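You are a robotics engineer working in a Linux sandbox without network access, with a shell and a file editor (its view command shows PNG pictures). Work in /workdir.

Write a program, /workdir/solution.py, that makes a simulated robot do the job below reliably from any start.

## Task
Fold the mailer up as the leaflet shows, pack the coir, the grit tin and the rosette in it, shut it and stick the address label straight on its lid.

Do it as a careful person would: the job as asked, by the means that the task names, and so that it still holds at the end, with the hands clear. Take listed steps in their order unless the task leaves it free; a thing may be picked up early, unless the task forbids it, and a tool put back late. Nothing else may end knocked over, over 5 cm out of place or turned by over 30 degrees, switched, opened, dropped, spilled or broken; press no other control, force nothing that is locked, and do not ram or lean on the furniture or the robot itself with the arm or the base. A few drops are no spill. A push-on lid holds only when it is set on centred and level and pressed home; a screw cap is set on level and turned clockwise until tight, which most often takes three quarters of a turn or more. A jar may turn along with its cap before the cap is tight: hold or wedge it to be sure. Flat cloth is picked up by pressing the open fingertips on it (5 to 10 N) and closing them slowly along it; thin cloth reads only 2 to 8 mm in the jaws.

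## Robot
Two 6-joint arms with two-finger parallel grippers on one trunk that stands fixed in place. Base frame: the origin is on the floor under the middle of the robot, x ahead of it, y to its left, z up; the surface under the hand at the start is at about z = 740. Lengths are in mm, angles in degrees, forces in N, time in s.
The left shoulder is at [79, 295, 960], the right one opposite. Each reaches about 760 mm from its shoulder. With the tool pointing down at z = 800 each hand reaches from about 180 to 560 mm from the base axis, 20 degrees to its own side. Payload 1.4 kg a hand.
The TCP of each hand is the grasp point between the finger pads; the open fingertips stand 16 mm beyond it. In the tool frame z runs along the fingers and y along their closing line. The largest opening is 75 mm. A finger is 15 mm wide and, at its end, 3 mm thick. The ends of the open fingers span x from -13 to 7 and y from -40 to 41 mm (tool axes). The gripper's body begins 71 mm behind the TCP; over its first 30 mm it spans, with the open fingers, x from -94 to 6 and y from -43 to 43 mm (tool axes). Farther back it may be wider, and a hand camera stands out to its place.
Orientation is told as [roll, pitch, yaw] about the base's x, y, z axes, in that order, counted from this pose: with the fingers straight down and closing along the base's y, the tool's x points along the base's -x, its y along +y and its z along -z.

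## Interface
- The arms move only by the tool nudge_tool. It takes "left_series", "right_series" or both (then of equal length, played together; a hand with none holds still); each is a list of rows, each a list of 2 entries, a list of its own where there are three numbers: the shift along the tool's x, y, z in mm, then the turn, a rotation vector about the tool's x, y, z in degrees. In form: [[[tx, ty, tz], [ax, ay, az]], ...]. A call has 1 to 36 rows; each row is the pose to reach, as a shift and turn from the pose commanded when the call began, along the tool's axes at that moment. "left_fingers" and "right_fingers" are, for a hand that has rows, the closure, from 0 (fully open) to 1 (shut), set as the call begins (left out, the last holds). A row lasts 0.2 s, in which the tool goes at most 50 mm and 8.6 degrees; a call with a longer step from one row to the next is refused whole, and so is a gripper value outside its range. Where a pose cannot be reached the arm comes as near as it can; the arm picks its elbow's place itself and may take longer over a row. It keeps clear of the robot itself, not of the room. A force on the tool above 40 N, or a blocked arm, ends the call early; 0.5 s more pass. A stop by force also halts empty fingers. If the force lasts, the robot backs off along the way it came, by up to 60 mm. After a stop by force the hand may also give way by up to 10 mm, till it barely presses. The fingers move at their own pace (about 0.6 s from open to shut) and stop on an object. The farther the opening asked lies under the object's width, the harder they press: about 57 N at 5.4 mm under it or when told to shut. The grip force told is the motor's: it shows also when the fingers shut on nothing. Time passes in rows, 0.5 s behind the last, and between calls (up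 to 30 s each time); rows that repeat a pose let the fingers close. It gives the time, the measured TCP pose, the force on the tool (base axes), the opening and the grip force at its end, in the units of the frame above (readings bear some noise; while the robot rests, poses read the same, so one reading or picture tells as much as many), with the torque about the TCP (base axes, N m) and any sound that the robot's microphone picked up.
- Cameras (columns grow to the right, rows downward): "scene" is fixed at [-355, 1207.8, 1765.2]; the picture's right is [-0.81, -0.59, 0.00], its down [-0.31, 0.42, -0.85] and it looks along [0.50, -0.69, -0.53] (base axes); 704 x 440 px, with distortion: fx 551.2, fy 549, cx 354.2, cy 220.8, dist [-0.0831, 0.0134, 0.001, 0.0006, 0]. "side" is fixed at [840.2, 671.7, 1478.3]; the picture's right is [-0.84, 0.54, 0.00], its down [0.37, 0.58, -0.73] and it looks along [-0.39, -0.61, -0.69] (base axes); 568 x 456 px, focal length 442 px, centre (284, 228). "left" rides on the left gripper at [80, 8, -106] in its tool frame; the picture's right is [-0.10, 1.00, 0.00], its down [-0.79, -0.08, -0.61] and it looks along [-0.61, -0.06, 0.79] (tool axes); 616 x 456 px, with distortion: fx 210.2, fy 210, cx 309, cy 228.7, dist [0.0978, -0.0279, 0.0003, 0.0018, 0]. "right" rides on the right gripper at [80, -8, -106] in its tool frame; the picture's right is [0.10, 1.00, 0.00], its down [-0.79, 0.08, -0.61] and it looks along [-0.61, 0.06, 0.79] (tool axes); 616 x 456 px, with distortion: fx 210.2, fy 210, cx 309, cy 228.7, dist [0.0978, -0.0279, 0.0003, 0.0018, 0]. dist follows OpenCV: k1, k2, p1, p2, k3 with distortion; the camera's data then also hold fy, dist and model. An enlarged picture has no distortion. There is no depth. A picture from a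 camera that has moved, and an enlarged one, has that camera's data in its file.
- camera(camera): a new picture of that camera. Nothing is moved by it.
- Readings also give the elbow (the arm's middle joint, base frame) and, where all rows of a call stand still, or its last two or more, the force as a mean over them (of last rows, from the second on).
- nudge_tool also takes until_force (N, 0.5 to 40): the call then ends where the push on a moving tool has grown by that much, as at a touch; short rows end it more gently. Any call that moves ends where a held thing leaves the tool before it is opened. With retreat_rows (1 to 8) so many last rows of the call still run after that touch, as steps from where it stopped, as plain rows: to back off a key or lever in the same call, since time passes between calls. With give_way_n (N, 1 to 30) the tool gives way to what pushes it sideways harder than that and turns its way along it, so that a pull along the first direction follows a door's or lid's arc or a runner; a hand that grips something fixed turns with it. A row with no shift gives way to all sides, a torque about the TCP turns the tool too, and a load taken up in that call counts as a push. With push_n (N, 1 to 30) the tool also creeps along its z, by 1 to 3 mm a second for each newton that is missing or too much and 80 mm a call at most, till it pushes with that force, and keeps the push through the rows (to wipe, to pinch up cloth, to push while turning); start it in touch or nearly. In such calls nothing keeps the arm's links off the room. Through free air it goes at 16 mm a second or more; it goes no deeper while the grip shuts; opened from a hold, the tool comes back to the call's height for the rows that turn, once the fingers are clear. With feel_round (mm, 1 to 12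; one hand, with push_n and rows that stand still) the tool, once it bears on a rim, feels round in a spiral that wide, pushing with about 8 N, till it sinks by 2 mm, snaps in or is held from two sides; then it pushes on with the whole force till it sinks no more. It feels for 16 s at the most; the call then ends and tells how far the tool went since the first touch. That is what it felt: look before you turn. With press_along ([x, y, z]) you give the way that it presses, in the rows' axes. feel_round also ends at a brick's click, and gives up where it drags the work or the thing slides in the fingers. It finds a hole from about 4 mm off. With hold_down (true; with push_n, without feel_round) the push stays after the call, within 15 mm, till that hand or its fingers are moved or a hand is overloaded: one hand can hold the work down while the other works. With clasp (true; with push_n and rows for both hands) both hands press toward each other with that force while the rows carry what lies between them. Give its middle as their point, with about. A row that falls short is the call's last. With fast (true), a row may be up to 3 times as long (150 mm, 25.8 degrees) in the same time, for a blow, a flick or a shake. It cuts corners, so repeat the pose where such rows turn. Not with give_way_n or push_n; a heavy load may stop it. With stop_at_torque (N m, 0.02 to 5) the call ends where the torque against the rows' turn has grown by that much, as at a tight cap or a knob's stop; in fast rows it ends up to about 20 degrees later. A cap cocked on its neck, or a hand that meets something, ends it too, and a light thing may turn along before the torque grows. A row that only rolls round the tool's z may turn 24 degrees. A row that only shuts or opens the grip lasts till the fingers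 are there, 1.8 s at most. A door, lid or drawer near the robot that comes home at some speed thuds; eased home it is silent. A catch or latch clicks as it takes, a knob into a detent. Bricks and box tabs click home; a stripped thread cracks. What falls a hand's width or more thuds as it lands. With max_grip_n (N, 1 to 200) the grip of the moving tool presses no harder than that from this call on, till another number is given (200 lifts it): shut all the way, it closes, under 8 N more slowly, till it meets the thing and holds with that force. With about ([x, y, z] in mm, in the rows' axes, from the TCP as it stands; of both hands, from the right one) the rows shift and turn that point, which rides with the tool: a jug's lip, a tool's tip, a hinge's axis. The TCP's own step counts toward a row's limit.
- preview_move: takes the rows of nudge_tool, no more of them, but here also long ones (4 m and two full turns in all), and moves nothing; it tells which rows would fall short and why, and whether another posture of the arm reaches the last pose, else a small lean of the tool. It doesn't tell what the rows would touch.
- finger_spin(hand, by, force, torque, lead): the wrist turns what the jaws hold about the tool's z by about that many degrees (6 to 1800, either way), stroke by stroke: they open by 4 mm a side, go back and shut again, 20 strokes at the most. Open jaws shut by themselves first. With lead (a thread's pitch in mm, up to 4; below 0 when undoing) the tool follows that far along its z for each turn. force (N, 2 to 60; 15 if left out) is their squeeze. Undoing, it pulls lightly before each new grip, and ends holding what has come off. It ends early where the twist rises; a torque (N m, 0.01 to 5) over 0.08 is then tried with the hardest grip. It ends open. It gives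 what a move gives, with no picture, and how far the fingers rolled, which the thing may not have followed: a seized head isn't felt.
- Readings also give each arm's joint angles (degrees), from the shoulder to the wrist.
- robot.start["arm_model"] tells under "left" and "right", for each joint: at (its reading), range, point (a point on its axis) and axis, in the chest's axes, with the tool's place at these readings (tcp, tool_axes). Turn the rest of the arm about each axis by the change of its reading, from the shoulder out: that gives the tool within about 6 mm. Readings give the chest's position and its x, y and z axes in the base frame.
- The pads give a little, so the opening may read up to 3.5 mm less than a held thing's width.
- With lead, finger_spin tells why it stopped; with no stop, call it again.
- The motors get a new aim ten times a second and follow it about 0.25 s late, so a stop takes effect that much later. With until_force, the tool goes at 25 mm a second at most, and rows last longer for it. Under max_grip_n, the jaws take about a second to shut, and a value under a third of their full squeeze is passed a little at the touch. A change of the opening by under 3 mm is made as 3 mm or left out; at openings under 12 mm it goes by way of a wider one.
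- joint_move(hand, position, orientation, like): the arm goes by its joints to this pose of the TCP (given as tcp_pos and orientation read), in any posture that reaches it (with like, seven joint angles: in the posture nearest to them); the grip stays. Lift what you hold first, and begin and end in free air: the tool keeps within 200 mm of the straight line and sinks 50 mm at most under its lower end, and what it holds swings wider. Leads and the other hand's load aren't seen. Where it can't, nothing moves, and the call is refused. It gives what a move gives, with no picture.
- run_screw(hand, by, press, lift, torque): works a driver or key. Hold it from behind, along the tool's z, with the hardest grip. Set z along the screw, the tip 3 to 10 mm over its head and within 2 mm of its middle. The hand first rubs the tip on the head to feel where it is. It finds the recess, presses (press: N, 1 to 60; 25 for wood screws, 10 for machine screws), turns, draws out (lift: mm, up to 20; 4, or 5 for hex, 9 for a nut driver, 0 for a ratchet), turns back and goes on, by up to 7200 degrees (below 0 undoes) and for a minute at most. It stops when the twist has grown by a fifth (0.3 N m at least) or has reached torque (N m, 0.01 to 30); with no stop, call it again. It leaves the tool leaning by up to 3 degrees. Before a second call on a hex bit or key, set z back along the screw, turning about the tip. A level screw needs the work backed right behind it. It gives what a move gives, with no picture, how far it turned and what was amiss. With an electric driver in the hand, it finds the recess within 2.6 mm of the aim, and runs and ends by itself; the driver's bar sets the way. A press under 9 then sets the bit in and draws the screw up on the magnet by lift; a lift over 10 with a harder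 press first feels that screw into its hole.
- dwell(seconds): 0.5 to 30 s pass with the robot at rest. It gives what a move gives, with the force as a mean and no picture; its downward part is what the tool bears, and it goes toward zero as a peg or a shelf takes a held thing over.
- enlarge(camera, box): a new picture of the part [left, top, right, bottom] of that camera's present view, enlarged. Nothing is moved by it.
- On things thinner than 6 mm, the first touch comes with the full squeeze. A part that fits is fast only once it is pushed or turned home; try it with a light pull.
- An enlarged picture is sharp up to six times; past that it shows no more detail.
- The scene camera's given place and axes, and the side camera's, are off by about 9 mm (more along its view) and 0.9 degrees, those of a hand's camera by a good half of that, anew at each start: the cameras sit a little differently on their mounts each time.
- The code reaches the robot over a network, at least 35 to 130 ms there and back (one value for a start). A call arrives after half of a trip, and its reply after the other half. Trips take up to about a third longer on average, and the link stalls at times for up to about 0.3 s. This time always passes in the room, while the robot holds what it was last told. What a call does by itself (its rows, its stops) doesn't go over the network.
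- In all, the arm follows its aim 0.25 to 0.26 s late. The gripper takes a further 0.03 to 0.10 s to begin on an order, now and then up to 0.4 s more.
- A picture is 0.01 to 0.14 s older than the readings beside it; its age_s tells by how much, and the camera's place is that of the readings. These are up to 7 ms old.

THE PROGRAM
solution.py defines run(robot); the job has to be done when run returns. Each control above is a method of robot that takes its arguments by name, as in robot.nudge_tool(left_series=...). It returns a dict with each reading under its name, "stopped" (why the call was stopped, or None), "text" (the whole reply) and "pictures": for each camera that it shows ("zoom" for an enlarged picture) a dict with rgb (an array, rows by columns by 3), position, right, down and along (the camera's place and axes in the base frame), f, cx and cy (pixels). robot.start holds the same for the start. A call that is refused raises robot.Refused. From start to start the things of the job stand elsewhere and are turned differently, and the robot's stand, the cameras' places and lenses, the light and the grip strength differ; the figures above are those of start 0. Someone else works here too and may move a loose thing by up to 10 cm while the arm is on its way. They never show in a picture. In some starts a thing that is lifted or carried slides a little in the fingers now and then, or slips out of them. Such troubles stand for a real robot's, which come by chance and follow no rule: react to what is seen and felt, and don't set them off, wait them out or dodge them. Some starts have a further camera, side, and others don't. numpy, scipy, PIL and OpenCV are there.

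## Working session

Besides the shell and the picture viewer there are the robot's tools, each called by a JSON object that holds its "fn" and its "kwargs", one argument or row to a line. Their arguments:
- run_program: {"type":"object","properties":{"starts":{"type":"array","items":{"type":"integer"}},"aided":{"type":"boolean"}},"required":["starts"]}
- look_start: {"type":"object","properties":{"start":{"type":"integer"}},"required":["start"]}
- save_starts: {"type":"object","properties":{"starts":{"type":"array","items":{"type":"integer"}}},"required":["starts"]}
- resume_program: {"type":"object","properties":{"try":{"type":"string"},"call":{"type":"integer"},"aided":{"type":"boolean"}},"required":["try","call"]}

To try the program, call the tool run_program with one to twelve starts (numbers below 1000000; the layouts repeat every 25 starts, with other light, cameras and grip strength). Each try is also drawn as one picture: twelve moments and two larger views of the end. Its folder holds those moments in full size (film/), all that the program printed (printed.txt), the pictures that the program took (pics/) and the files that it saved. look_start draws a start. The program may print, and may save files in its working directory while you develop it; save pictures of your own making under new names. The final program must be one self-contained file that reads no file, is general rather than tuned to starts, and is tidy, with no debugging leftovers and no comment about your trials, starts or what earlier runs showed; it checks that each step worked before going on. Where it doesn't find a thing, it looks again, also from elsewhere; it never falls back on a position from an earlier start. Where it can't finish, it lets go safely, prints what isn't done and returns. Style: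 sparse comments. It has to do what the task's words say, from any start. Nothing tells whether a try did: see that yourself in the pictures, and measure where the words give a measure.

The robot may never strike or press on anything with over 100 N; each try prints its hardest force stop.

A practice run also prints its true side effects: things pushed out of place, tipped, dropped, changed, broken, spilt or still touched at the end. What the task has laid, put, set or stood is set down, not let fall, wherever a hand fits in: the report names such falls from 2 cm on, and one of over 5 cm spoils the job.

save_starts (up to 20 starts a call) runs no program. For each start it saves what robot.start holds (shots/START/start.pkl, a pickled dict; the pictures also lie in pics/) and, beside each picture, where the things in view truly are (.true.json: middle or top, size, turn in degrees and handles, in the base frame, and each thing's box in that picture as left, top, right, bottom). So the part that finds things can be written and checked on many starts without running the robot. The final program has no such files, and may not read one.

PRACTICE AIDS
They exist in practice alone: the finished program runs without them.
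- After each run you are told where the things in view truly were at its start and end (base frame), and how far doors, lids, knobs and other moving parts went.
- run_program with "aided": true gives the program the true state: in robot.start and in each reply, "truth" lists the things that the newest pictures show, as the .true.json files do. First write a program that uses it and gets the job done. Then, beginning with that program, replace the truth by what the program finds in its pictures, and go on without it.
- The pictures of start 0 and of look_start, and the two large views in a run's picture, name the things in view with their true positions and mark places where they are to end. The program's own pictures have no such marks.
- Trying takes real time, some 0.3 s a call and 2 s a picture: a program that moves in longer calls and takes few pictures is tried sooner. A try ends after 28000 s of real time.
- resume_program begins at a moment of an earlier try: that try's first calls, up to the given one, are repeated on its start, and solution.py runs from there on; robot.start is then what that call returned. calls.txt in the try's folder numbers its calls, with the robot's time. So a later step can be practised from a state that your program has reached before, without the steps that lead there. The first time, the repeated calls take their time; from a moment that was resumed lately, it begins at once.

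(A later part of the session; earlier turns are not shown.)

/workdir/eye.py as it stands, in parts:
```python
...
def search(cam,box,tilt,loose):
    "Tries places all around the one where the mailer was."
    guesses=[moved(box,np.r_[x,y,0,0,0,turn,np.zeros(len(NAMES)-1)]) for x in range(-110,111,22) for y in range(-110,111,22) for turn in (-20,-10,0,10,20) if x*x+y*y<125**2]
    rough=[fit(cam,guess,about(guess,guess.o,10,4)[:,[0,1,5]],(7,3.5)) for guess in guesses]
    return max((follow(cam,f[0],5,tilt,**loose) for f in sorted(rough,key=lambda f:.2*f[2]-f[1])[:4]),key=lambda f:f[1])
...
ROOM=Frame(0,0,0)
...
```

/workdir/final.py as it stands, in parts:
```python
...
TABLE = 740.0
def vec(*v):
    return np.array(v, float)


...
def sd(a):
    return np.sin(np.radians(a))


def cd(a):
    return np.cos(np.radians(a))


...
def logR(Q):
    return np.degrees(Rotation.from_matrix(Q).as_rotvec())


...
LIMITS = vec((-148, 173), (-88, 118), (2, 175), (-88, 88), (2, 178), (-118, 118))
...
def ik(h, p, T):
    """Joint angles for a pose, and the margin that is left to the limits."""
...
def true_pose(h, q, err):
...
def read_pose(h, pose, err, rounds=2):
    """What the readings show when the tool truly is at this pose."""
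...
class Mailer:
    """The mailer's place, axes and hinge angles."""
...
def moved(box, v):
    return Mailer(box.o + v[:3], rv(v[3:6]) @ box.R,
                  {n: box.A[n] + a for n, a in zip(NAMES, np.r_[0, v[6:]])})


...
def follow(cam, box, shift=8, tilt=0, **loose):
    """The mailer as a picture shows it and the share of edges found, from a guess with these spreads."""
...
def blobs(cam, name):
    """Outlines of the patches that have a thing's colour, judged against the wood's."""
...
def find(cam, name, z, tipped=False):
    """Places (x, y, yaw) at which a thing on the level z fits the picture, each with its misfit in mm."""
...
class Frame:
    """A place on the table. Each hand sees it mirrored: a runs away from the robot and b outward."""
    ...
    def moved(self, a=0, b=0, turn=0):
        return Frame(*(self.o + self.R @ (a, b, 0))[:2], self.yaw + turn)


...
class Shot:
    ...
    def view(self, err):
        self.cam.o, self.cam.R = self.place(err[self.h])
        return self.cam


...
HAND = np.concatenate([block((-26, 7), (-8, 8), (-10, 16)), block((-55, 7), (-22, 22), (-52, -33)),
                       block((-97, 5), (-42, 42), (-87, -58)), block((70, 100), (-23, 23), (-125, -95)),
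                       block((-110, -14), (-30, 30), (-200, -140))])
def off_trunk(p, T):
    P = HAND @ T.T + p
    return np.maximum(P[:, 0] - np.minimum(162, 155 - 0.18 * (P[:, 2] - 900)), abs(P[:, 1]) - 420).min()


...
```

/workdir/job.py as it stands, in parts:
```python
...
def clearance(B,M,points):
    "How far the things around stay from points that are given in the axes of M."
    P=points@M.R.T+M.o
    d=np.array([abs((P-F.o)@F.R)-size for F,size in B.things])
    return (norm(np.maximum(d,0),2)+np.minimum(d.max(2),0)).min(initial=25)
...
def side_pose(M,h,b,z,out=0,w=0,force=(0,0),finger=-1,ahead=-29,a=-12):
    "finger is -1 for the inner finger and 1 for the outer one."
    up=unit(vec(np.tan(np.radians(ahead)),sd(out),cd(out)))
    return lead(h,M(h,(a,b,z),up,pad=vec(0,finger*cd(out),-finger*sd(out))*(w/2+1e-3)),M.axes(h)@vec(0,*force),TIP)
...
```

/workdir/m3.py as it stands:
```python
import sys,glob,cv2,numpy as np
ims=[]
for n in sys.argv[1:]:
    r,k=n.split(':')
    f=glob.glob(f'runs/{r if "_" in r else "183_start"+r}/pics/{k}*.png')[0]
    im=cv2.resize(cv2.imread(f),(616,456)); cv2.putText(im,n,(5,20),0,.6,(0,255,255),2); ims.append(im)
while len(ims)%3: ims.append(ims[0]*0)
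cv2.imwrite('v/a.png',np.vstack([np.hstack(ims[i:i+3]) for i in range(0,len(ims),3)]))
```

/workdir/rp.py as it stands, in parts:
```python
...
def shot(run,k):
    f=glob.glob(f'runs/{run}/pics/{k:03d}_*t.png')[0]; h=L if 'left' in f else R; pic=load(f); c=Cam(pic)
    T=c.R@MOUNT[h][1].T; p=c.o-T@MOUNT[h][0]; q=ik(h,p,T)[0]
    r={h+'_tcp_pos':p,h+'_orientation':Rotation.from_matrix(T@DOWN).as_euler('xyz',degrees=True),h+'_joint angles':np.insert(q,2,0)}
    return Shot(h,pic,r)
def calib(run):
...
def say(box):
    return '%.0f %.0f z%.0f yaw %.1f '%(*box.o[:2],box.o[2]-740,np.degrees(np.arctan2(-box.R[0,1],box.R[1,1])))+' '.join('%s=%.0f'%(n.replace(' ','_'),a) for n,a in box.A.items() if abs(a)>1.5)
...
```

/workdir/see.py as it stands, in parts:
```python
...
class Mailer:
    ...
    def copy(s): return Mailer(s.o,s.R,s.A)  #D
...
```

View /workdir/v/b.png

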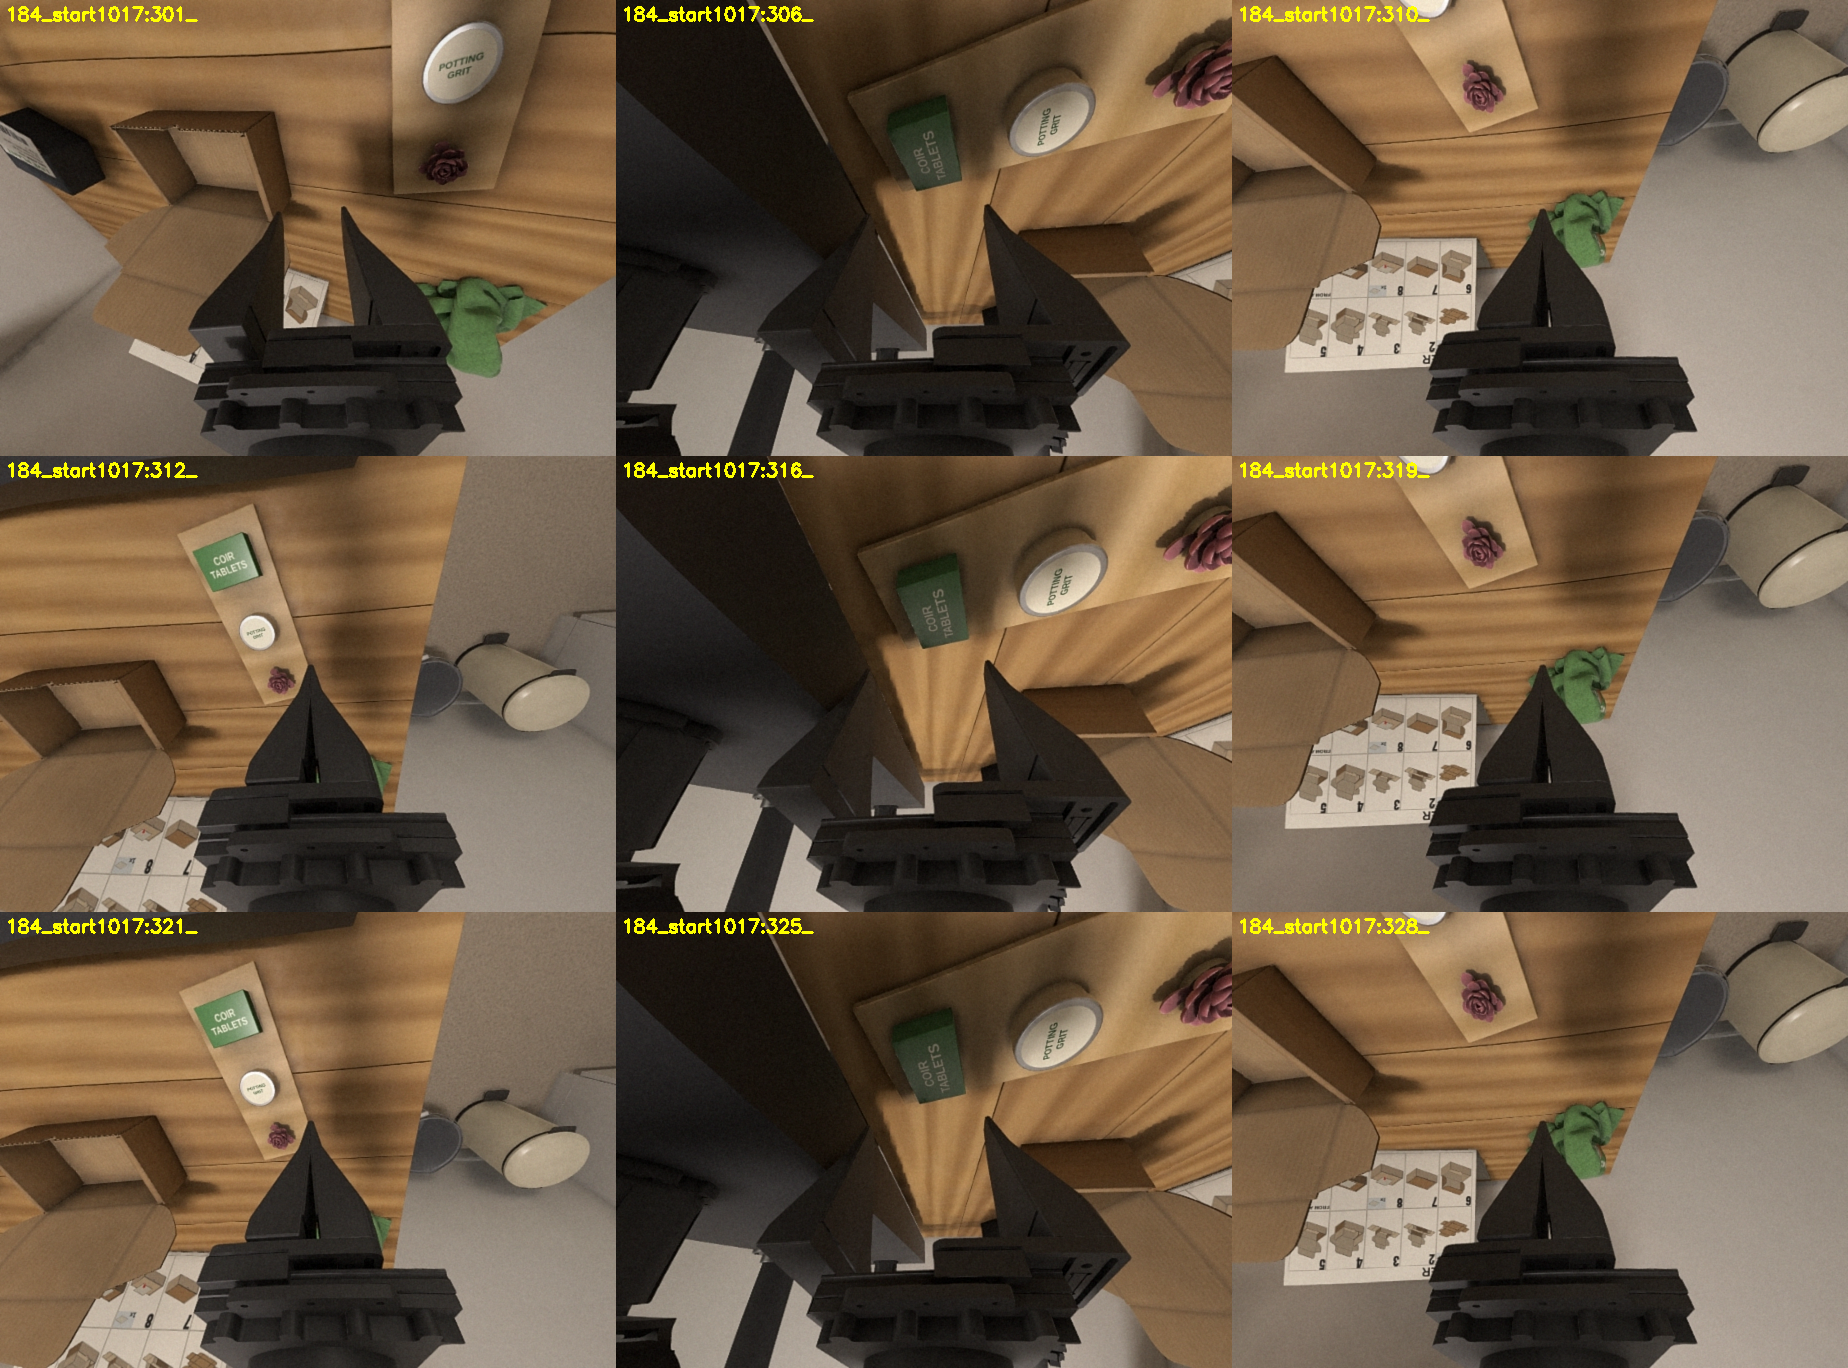

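View /workdir/v/a.png

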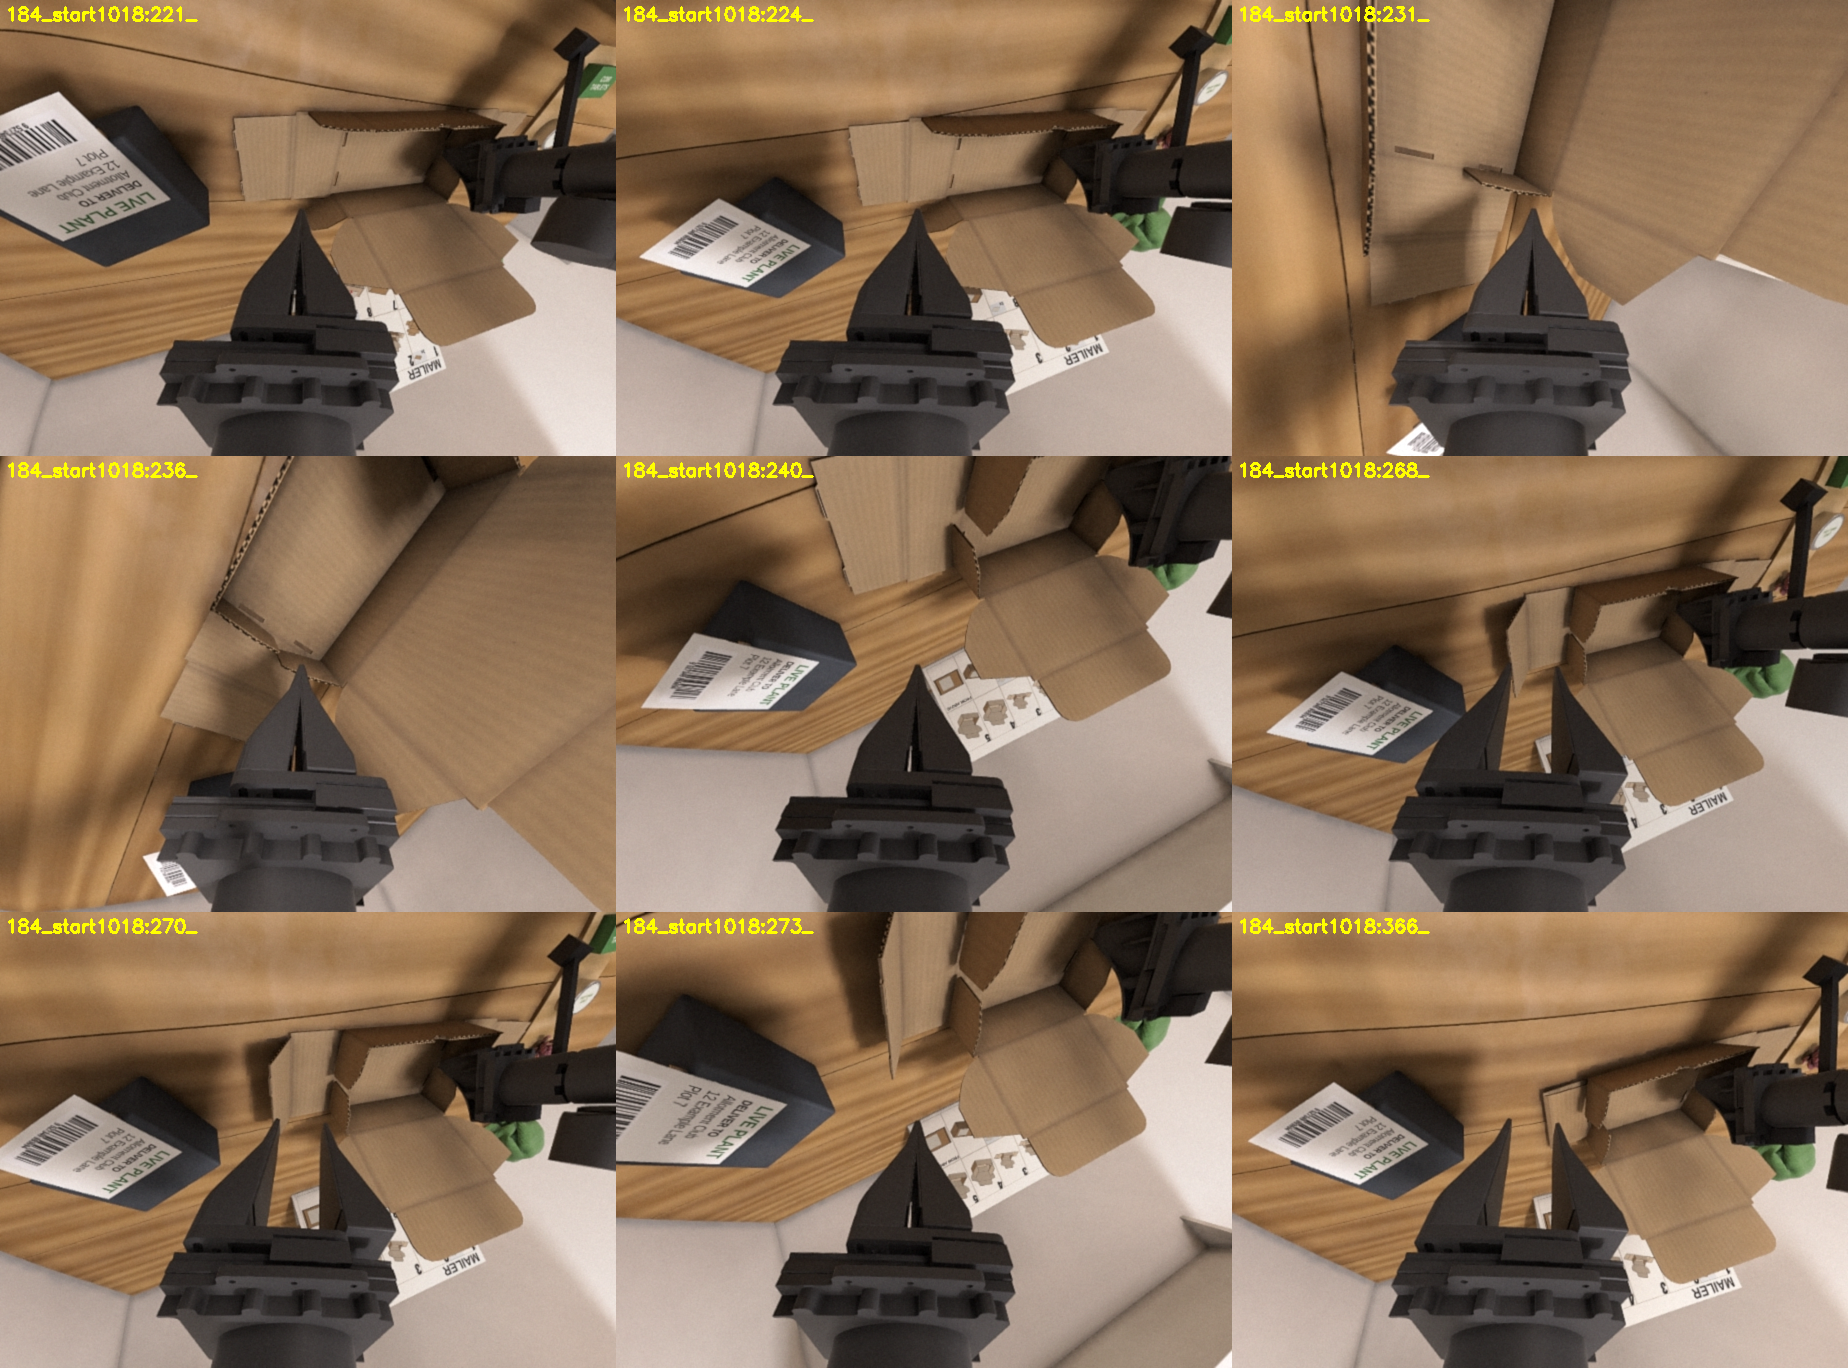

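```bash
cd /workdir && (python3 rp.py 184_start1018 > o1.txt 2>&1 &) ; cat > t71.py <<'E'
from rp import *
run='184_start1017'; err,blank=calib(run); ims=[]
for k in (306,316,312):
    cam=shot(run,k).view(err); print(k,[(round(m,1),v.round()) for m,v in find(cam,'coir',TABLE+9)])
    I=np.log(cv2.GaussianBlur(cam.rgb,(0,0),.7)+12.); r,g,b=(I-np.median(I[cam.warm>=min(.5,cam.warm.max())],0)).transpose(2,0,1); green=g-.6*r-.4*b
    im=cam.rgb[...,::-1].copy()
    for c in blobs(cam,'coir'): cv2.polylines(im,[c],True,(0,0,255))
    ims.append(np.vstack([im,cv2.applyColorMap(np.clip(green*600+60,0,255).astype(np.uint8),cv2.COLORMAP_JET)]))
    print(green[130:140,290:310].mean(),green[60:80,300:330].mean(),green[170:185,310:330].mean())
cv2.imwrite('v/a.png',np.hstack(ims))
E
python3 t71.py; for r in 1015 1018 1029; do python3 - <<E
import re
L=[l.split() for l in open('runs/184_start$r/calls.txt')]
s=''.join('c' if l[3]=='camera' else 'n' if l[3][0]=='n' else 'p' for l in L)
for m in re.finditer('cn{22,}',s):
    if float(L[m.start()][1])>280:
        print($r,m.start()+1,' '.join('%.1f'%(float(L[i][1])-float(L[i-1][1])) for i in range(m.start()+1,m.start()+26)))
E
done | head -12
```

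```text
[1.1 0.8 0.9 1.2 0.8 1.1 1.1 1.1 1. ] [322.62399079 -12.3196861  740.        ]
306 [(np.float64(5.5), array([215., 295., -71.]))]
0.19950845160822311 0.015975534419547622 0.10262440603520338
316 []
0.2019690918332777 0.013436920373103406 0.10617097521126773
312 [(np.float64(0.9), array([214., 290., -78.])), (np.float64(6.6), array([613., 494.,   1.]))]
0.016934115756169904 -0.0007854570309605548 -0.011284076660661925
1015 221 2.8 2.0 2.6 1.9 1.4 1.8 1.6 2.0 1.6 1.7 1.8 1.4 1.6 2.3 1.2 1.7 0.9 1.0 2.2 2.4 1.2 1.6 1.0 1.0 2.4
1015 267 3.0 2.0 2.6 1.8 1.4 1.8 1.6 2.0 1.6 1.5 1.9 1.3 1.6 1.8 1.2 1.4 1.7 1.0 0.9 2.2 2.4 1.2 1.2 1.4 2.4
1015 549 1.0 4.8 3.2 1.4 1.6 1.8 1.4 1.6 1.2 1.8 1.2 1.5 1.2 1.0 1.2 1.6 1.0 2.6 2.0 1.2 3.5 1.6 0.1 1.8 1.6
1015 572 1.8 1.6 1.2 1.8 1.4 1.5 1.2 1.8 1.4 1.6 1.2 1.8 1.4 1.6 1.2 1.8 1.6 1.5 1.2 1.8 1.4 1.6 1.2 1.8 1.0
1018 204 2.8 1.9 0.7 4.0 1.4 1.8 1.7 2.0 1.5 1.6 1.8 1.3 1.6 1.8 1.1 1.2 0.9 1.0 2.6 2.3 1.2 1.4 1.3 2.4 1.0
1018 235 2.9 2.0 2.6 1.7 1.4 1.8 1.6 1.9 1.6 1.5 1.8 1.4 1.6 1.7 1.2 1.2 0.9 1.0 6.6 2.2 2.4 1.6 1.0 0.9 6.6
1018 326 2.9 2.0 2.6 1.7 1.5 1.8 1.6 2.0 1.5 1.6 1.8 1.3 1.6 1.0 1.3 1.2 1.0 0.9 2.6 2.4 1.1 1.2 1.4 2.3 1.0
1018 450 2.7 2.0 2.6 1.8 1.4 1.8 1.5 2.0 1.6 1.5 1.8 1.4 1.5 1.8 1.2 1.1 1.2 1.0 2.5 2.4 1.1 1.6 1.4 1.5 1.0
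1029 186 2.9 2.0 2.6 1.7 1.4 1.8 1.6 1.9 1.6 1.6 1.7 1.4 1.6 1.7 1.2 1.2 1.0 0.9 2.6 2.4 2.2 1.6 0.9 1.0 2.4
1029 231 2.9 2.0 2.7 1.8 1.3 1.8 1.6 2.0 1.5 1.7 1.8 1.4 1.5 1.8 1.7 1.4 1.1 1.0 1.0 2.2 2.3 1.2 1.2 1.4 2.4
1029 515 1.0 1.0 0.9 4.8 3.6 1.4 1.6 1.1 1.8 1.4 1.6 1.1 1.8 1.2 1.6 1.1 1.0 1.1 1.6 1.0 2.3 2.0 1.2 3.6 1.5
1029 541 1.8 1.6 1.1 1.8 1.3 1.6 1.2 1.8 1.3 1.6 1.2 1.7 1.4 1.6 1.1 1.8 1.6 1.5 1.2 1.8 1.3 1.6 1.2 1.7 1.0
```

View /workdir/v/a.png

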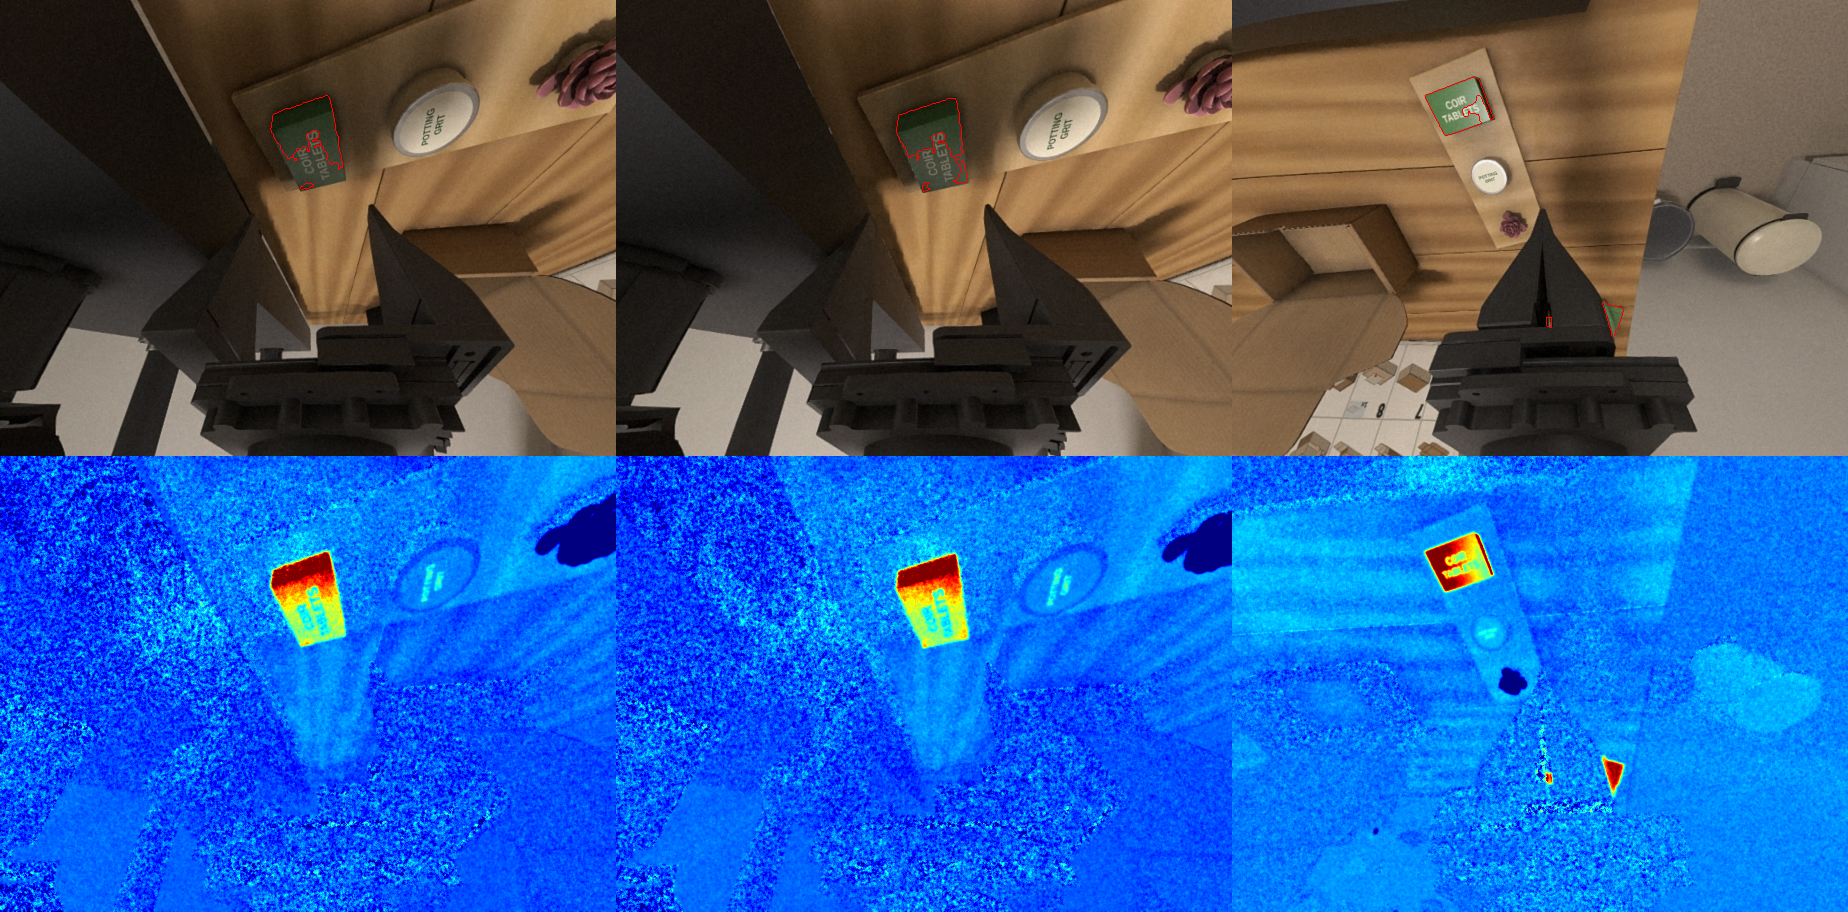

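```bash
cd /workdir && cat o1.txt; cat > t72.py <<'E'
from rp import *
import job
run='184_start1018'; err,blank=calib(run)
A={'front':88,'back':88,'lid':-20,'left front ear':90,'left back ear':90,'right front ear':85,'right back ear':85}
c=shot(run,240); print('tcp',true_pose(R,c.q,err[R])[0])
box=Mailer((385,50,740),np.eye(3),A)
class Q(Bot):
    def __init__(s): s.err=err; s.wall=-900
B=Q()
for k,loose in ((240,{}),(268,dict(right_outer=15,right_top=20,right_inner=20)),(273,dict(right_outer=8,right_top=15,right_inner=15))):
    cam=shot(run,k).view(err)
    if k==268: box.A.update({'right top':30,'right inner':30})
    b,sh=follow(cam,box,15,2,front=5,back=5,lid=8,**loose)
    if sh<.3: b,sh=search(cam,box,0,dict(lid=8))
    box=b; print(k,round(sh,2),say(box)); M=Frame(*box.o[:2],logR(box.R)[2]); h=R
    S=lambda *a,**k: side_pose(M,h,*a,**k)
    def P(angle,outer,out,r=60,gap=3,force=3):
        a=angle+outer; hinge=vec(-100+203*cd(angle),203*sd(angle))
        return S(*hinge+r*vec(cd(a),sd(a))+gap*vec(sd(a),-cd(a)),out,force=force*vec(-sd(a),cd(a)))
    B.things=[(Frame(375+blank.o[0]-304,-330+blank.o[1]-53,26).moved(38),(60,59,77))]
    for pose in (S(262,180,35),S(270,135,50),S(260,82,58),P(19,0,62,60,10,0),P(19,20,56)):
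        rp=read_pose(h,pose,err[h]); q,m=ik(h,*rp); print('  ',q.round(),'m%.0f trunk %.0f feeder %.0f'%(m,off_trunk(*rp),clearance(B,ROOM,HAND@pose[1].T+pose[0]-ROOM.o)))
print(LIMITS.T)
E
python3 t72.py; grep -h "raise_side" runs/18[012]_*/log.txt | grep '!!' | cut -c1-220 | head -20; cat runs/184_start1018/pics/240_right.json | head -c 900
```

```text
[1.1 1.  1.6 0.8 1.2 1.4 1.4 1.  2.  0.7 1.3 1.8] [313.18952153  50.42947906 740.        ]
tcp [ 322.87022452 -190.32946081  919.54198823]
240 0.48 382 48 z1 yaw -9.1 front=87 back=93 lid=-14 left_front_ear=90 left_back_ear=90 right_front_ear=85 right_back_ear=85
   [ -1. -22. 145.  21.  63.  26.] m30 trunk 21 feeder 25
   [-13. -10. 157.  -4.  44.  26.] m18 trunk 6 feeder 25
   [-14.  15. 164. -41.  37.  32.] m11 trunk -1 feeder 24
   [ 14.  31. 164. -76.  57.  59.] m11 trunk 15 feeder 25
   [ 20.  11. 160. -49.  64.  58.] m15 trunk 20 feeder 25
268 0.48 393 52 z2 yaw -4.8 front=85 back=90 lid=-14 left_front_ear=90 left_back_ear=90 left_outer=2 right_front_ear=85 right_back_ear=86 right_outer=5 right_top=24 right_inner=27
   [ -1. -12. 138.  20.  60.  22.] m37 trunk 54 feeder 25
   [-12.  -0. 148.  -3.  42.  22.] m27 trunk 41 feeder 25
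   [-13.  19. 154. -32.  35.  28.] m21 trunk 34 feeder 11
   [ 11.  31. 156. -65.  51.  55.] m19 trunk 41 feeder 25
   [ 17.  15. 153. -44.  58.  53.] m22 trunk 44 feeder 25
273 0.5 395 51 z2 yaw -5.0 front=85 back=90 lid=-14 left_front_ear=90 left_back_ear=90 left_outer=2 right_front_ear=85 right_back_ear=87 right_outer=5 right_top=25 right_inner=24
   [ -2. -12. 138.  20.  60.  22.] m37 trunk 54 feeder 25
   [-12.  -0. 148.  -3.  42.  22.] m27 trunk 41 feeder 25
   [-13.  19. 154. -32.  35.  28.] m21 trunk 34 feeder 11
   [ 11.  31. 156. -65.  51.  55.] m19 trunk 42 feeder 25
   [ 17.  15. 153. -44.  58.  53.] m22 trunk 45 feeder 25
[[-148.  -88.    2.  -88.    2. -118.]
 [ 173.  118.  175.   88.  178.  118.]]
196 raise_side:247 go L -25 269 94 F 0 0 4 w0 !! left h..(row 6: the arm would meet the robot's body; short by 16.0 mm and 2.0 degrees)
197 raise_side:247 go L -22 269 96 F 0 0 3 w0 !! left h..(row 1: the arm would meet the robot's body; short by 11.0 mm and 1.0 degrees)
{"position": [195.3, -199.9, 964.5], "right": [0.068, 0.8873, 0.4562], "down": [0.3443, -0.45, 0.824], "along": [0.9364, 0.101, -0.3362], "f": 210.2, "cx": 309.0, "cy": 228.7, "fy": 210.0, "dist": [0.0978, -0.0279, 0.0003, 0.0018, 0], "model": "radial", "age_s": 0.03}
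```

```bash
cd /workdir && python3 m3.py 184_start1016:557_ 184_start1016:561_ 184_start1016:579_ 184_start1016:589_ 184_start1016:696_ 184_start1016:751_; W=200 ./sg 182_start102 first_side second_side | head -16
```

```text
== first_side /200 t=362
201 approach:74 trav R -18 238 167 F 4 0 1 w0
202 raise_side:241 LOOK R q0.49 err 0 -2 r-0.5 t1 
203 raise_side:246 go L 1 98 12 F -1 0 5 w2.2 R -22 275 183 F -4 -4 -2 w0 Lout=16 x=342 y=31 tilt=16
204 raise_side:247 go R -28 274 83 F -1 0 3 w0
205 raise_side:247 go R -37 169 75 F -1 3 3 w0 Rout=10 Rtop=6 Rinn=5 x=347 y=33 yaw=7
206 raise_side:249 go L 0 96 14 F 1 2 3 w2.2 R -35 149 106 F -3 1 -2 w0 Rout=24 x=349 y=30 tilt=18
207 raise_side:249 go L 0 99 15 F -1 4 2 w2.2 R -37 142 89 F -4 2 2 w0 Lout=10 Rout=39 y=25 tilt=12
208 raise_side:249 go L -1 98 15 F -2 6 2 w2.2 R -37 138 53 F -3 3 4 w0 Lout=4 Rout=57 tilt=1
209 raise_side:249 go L 0 99 15 F -2 5 2 w2.2 R -35 116 59 F -1 3 -2 w0 Rfe=89 Rout=81 Rtop=1 Rinn=1
210 raise_side:250 go R -24 113 105 F -1 1 -5 w0 Rout=86 x=345 yaw=5
211 roll:255 go R -23 138 86 F -1 0 4 w75.1 Rtop=5 Rinn=4 x=343
212 roll:255 go R -26 111 71 F -1 4 4 w74.9 Rout=90 Rtop=33 Rinn=13 y=28
213 roll:259 go R -23 95 44 F -1 3 7 w75.1 Rtop=66 Rinn=31
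214 roll:262 insi R -19 83 47 F -1 2 1 w60.1 Rinn=38
215 roll:262 insi R -17 85 30 F -2 2 4 w51.8 Rinn=69
```

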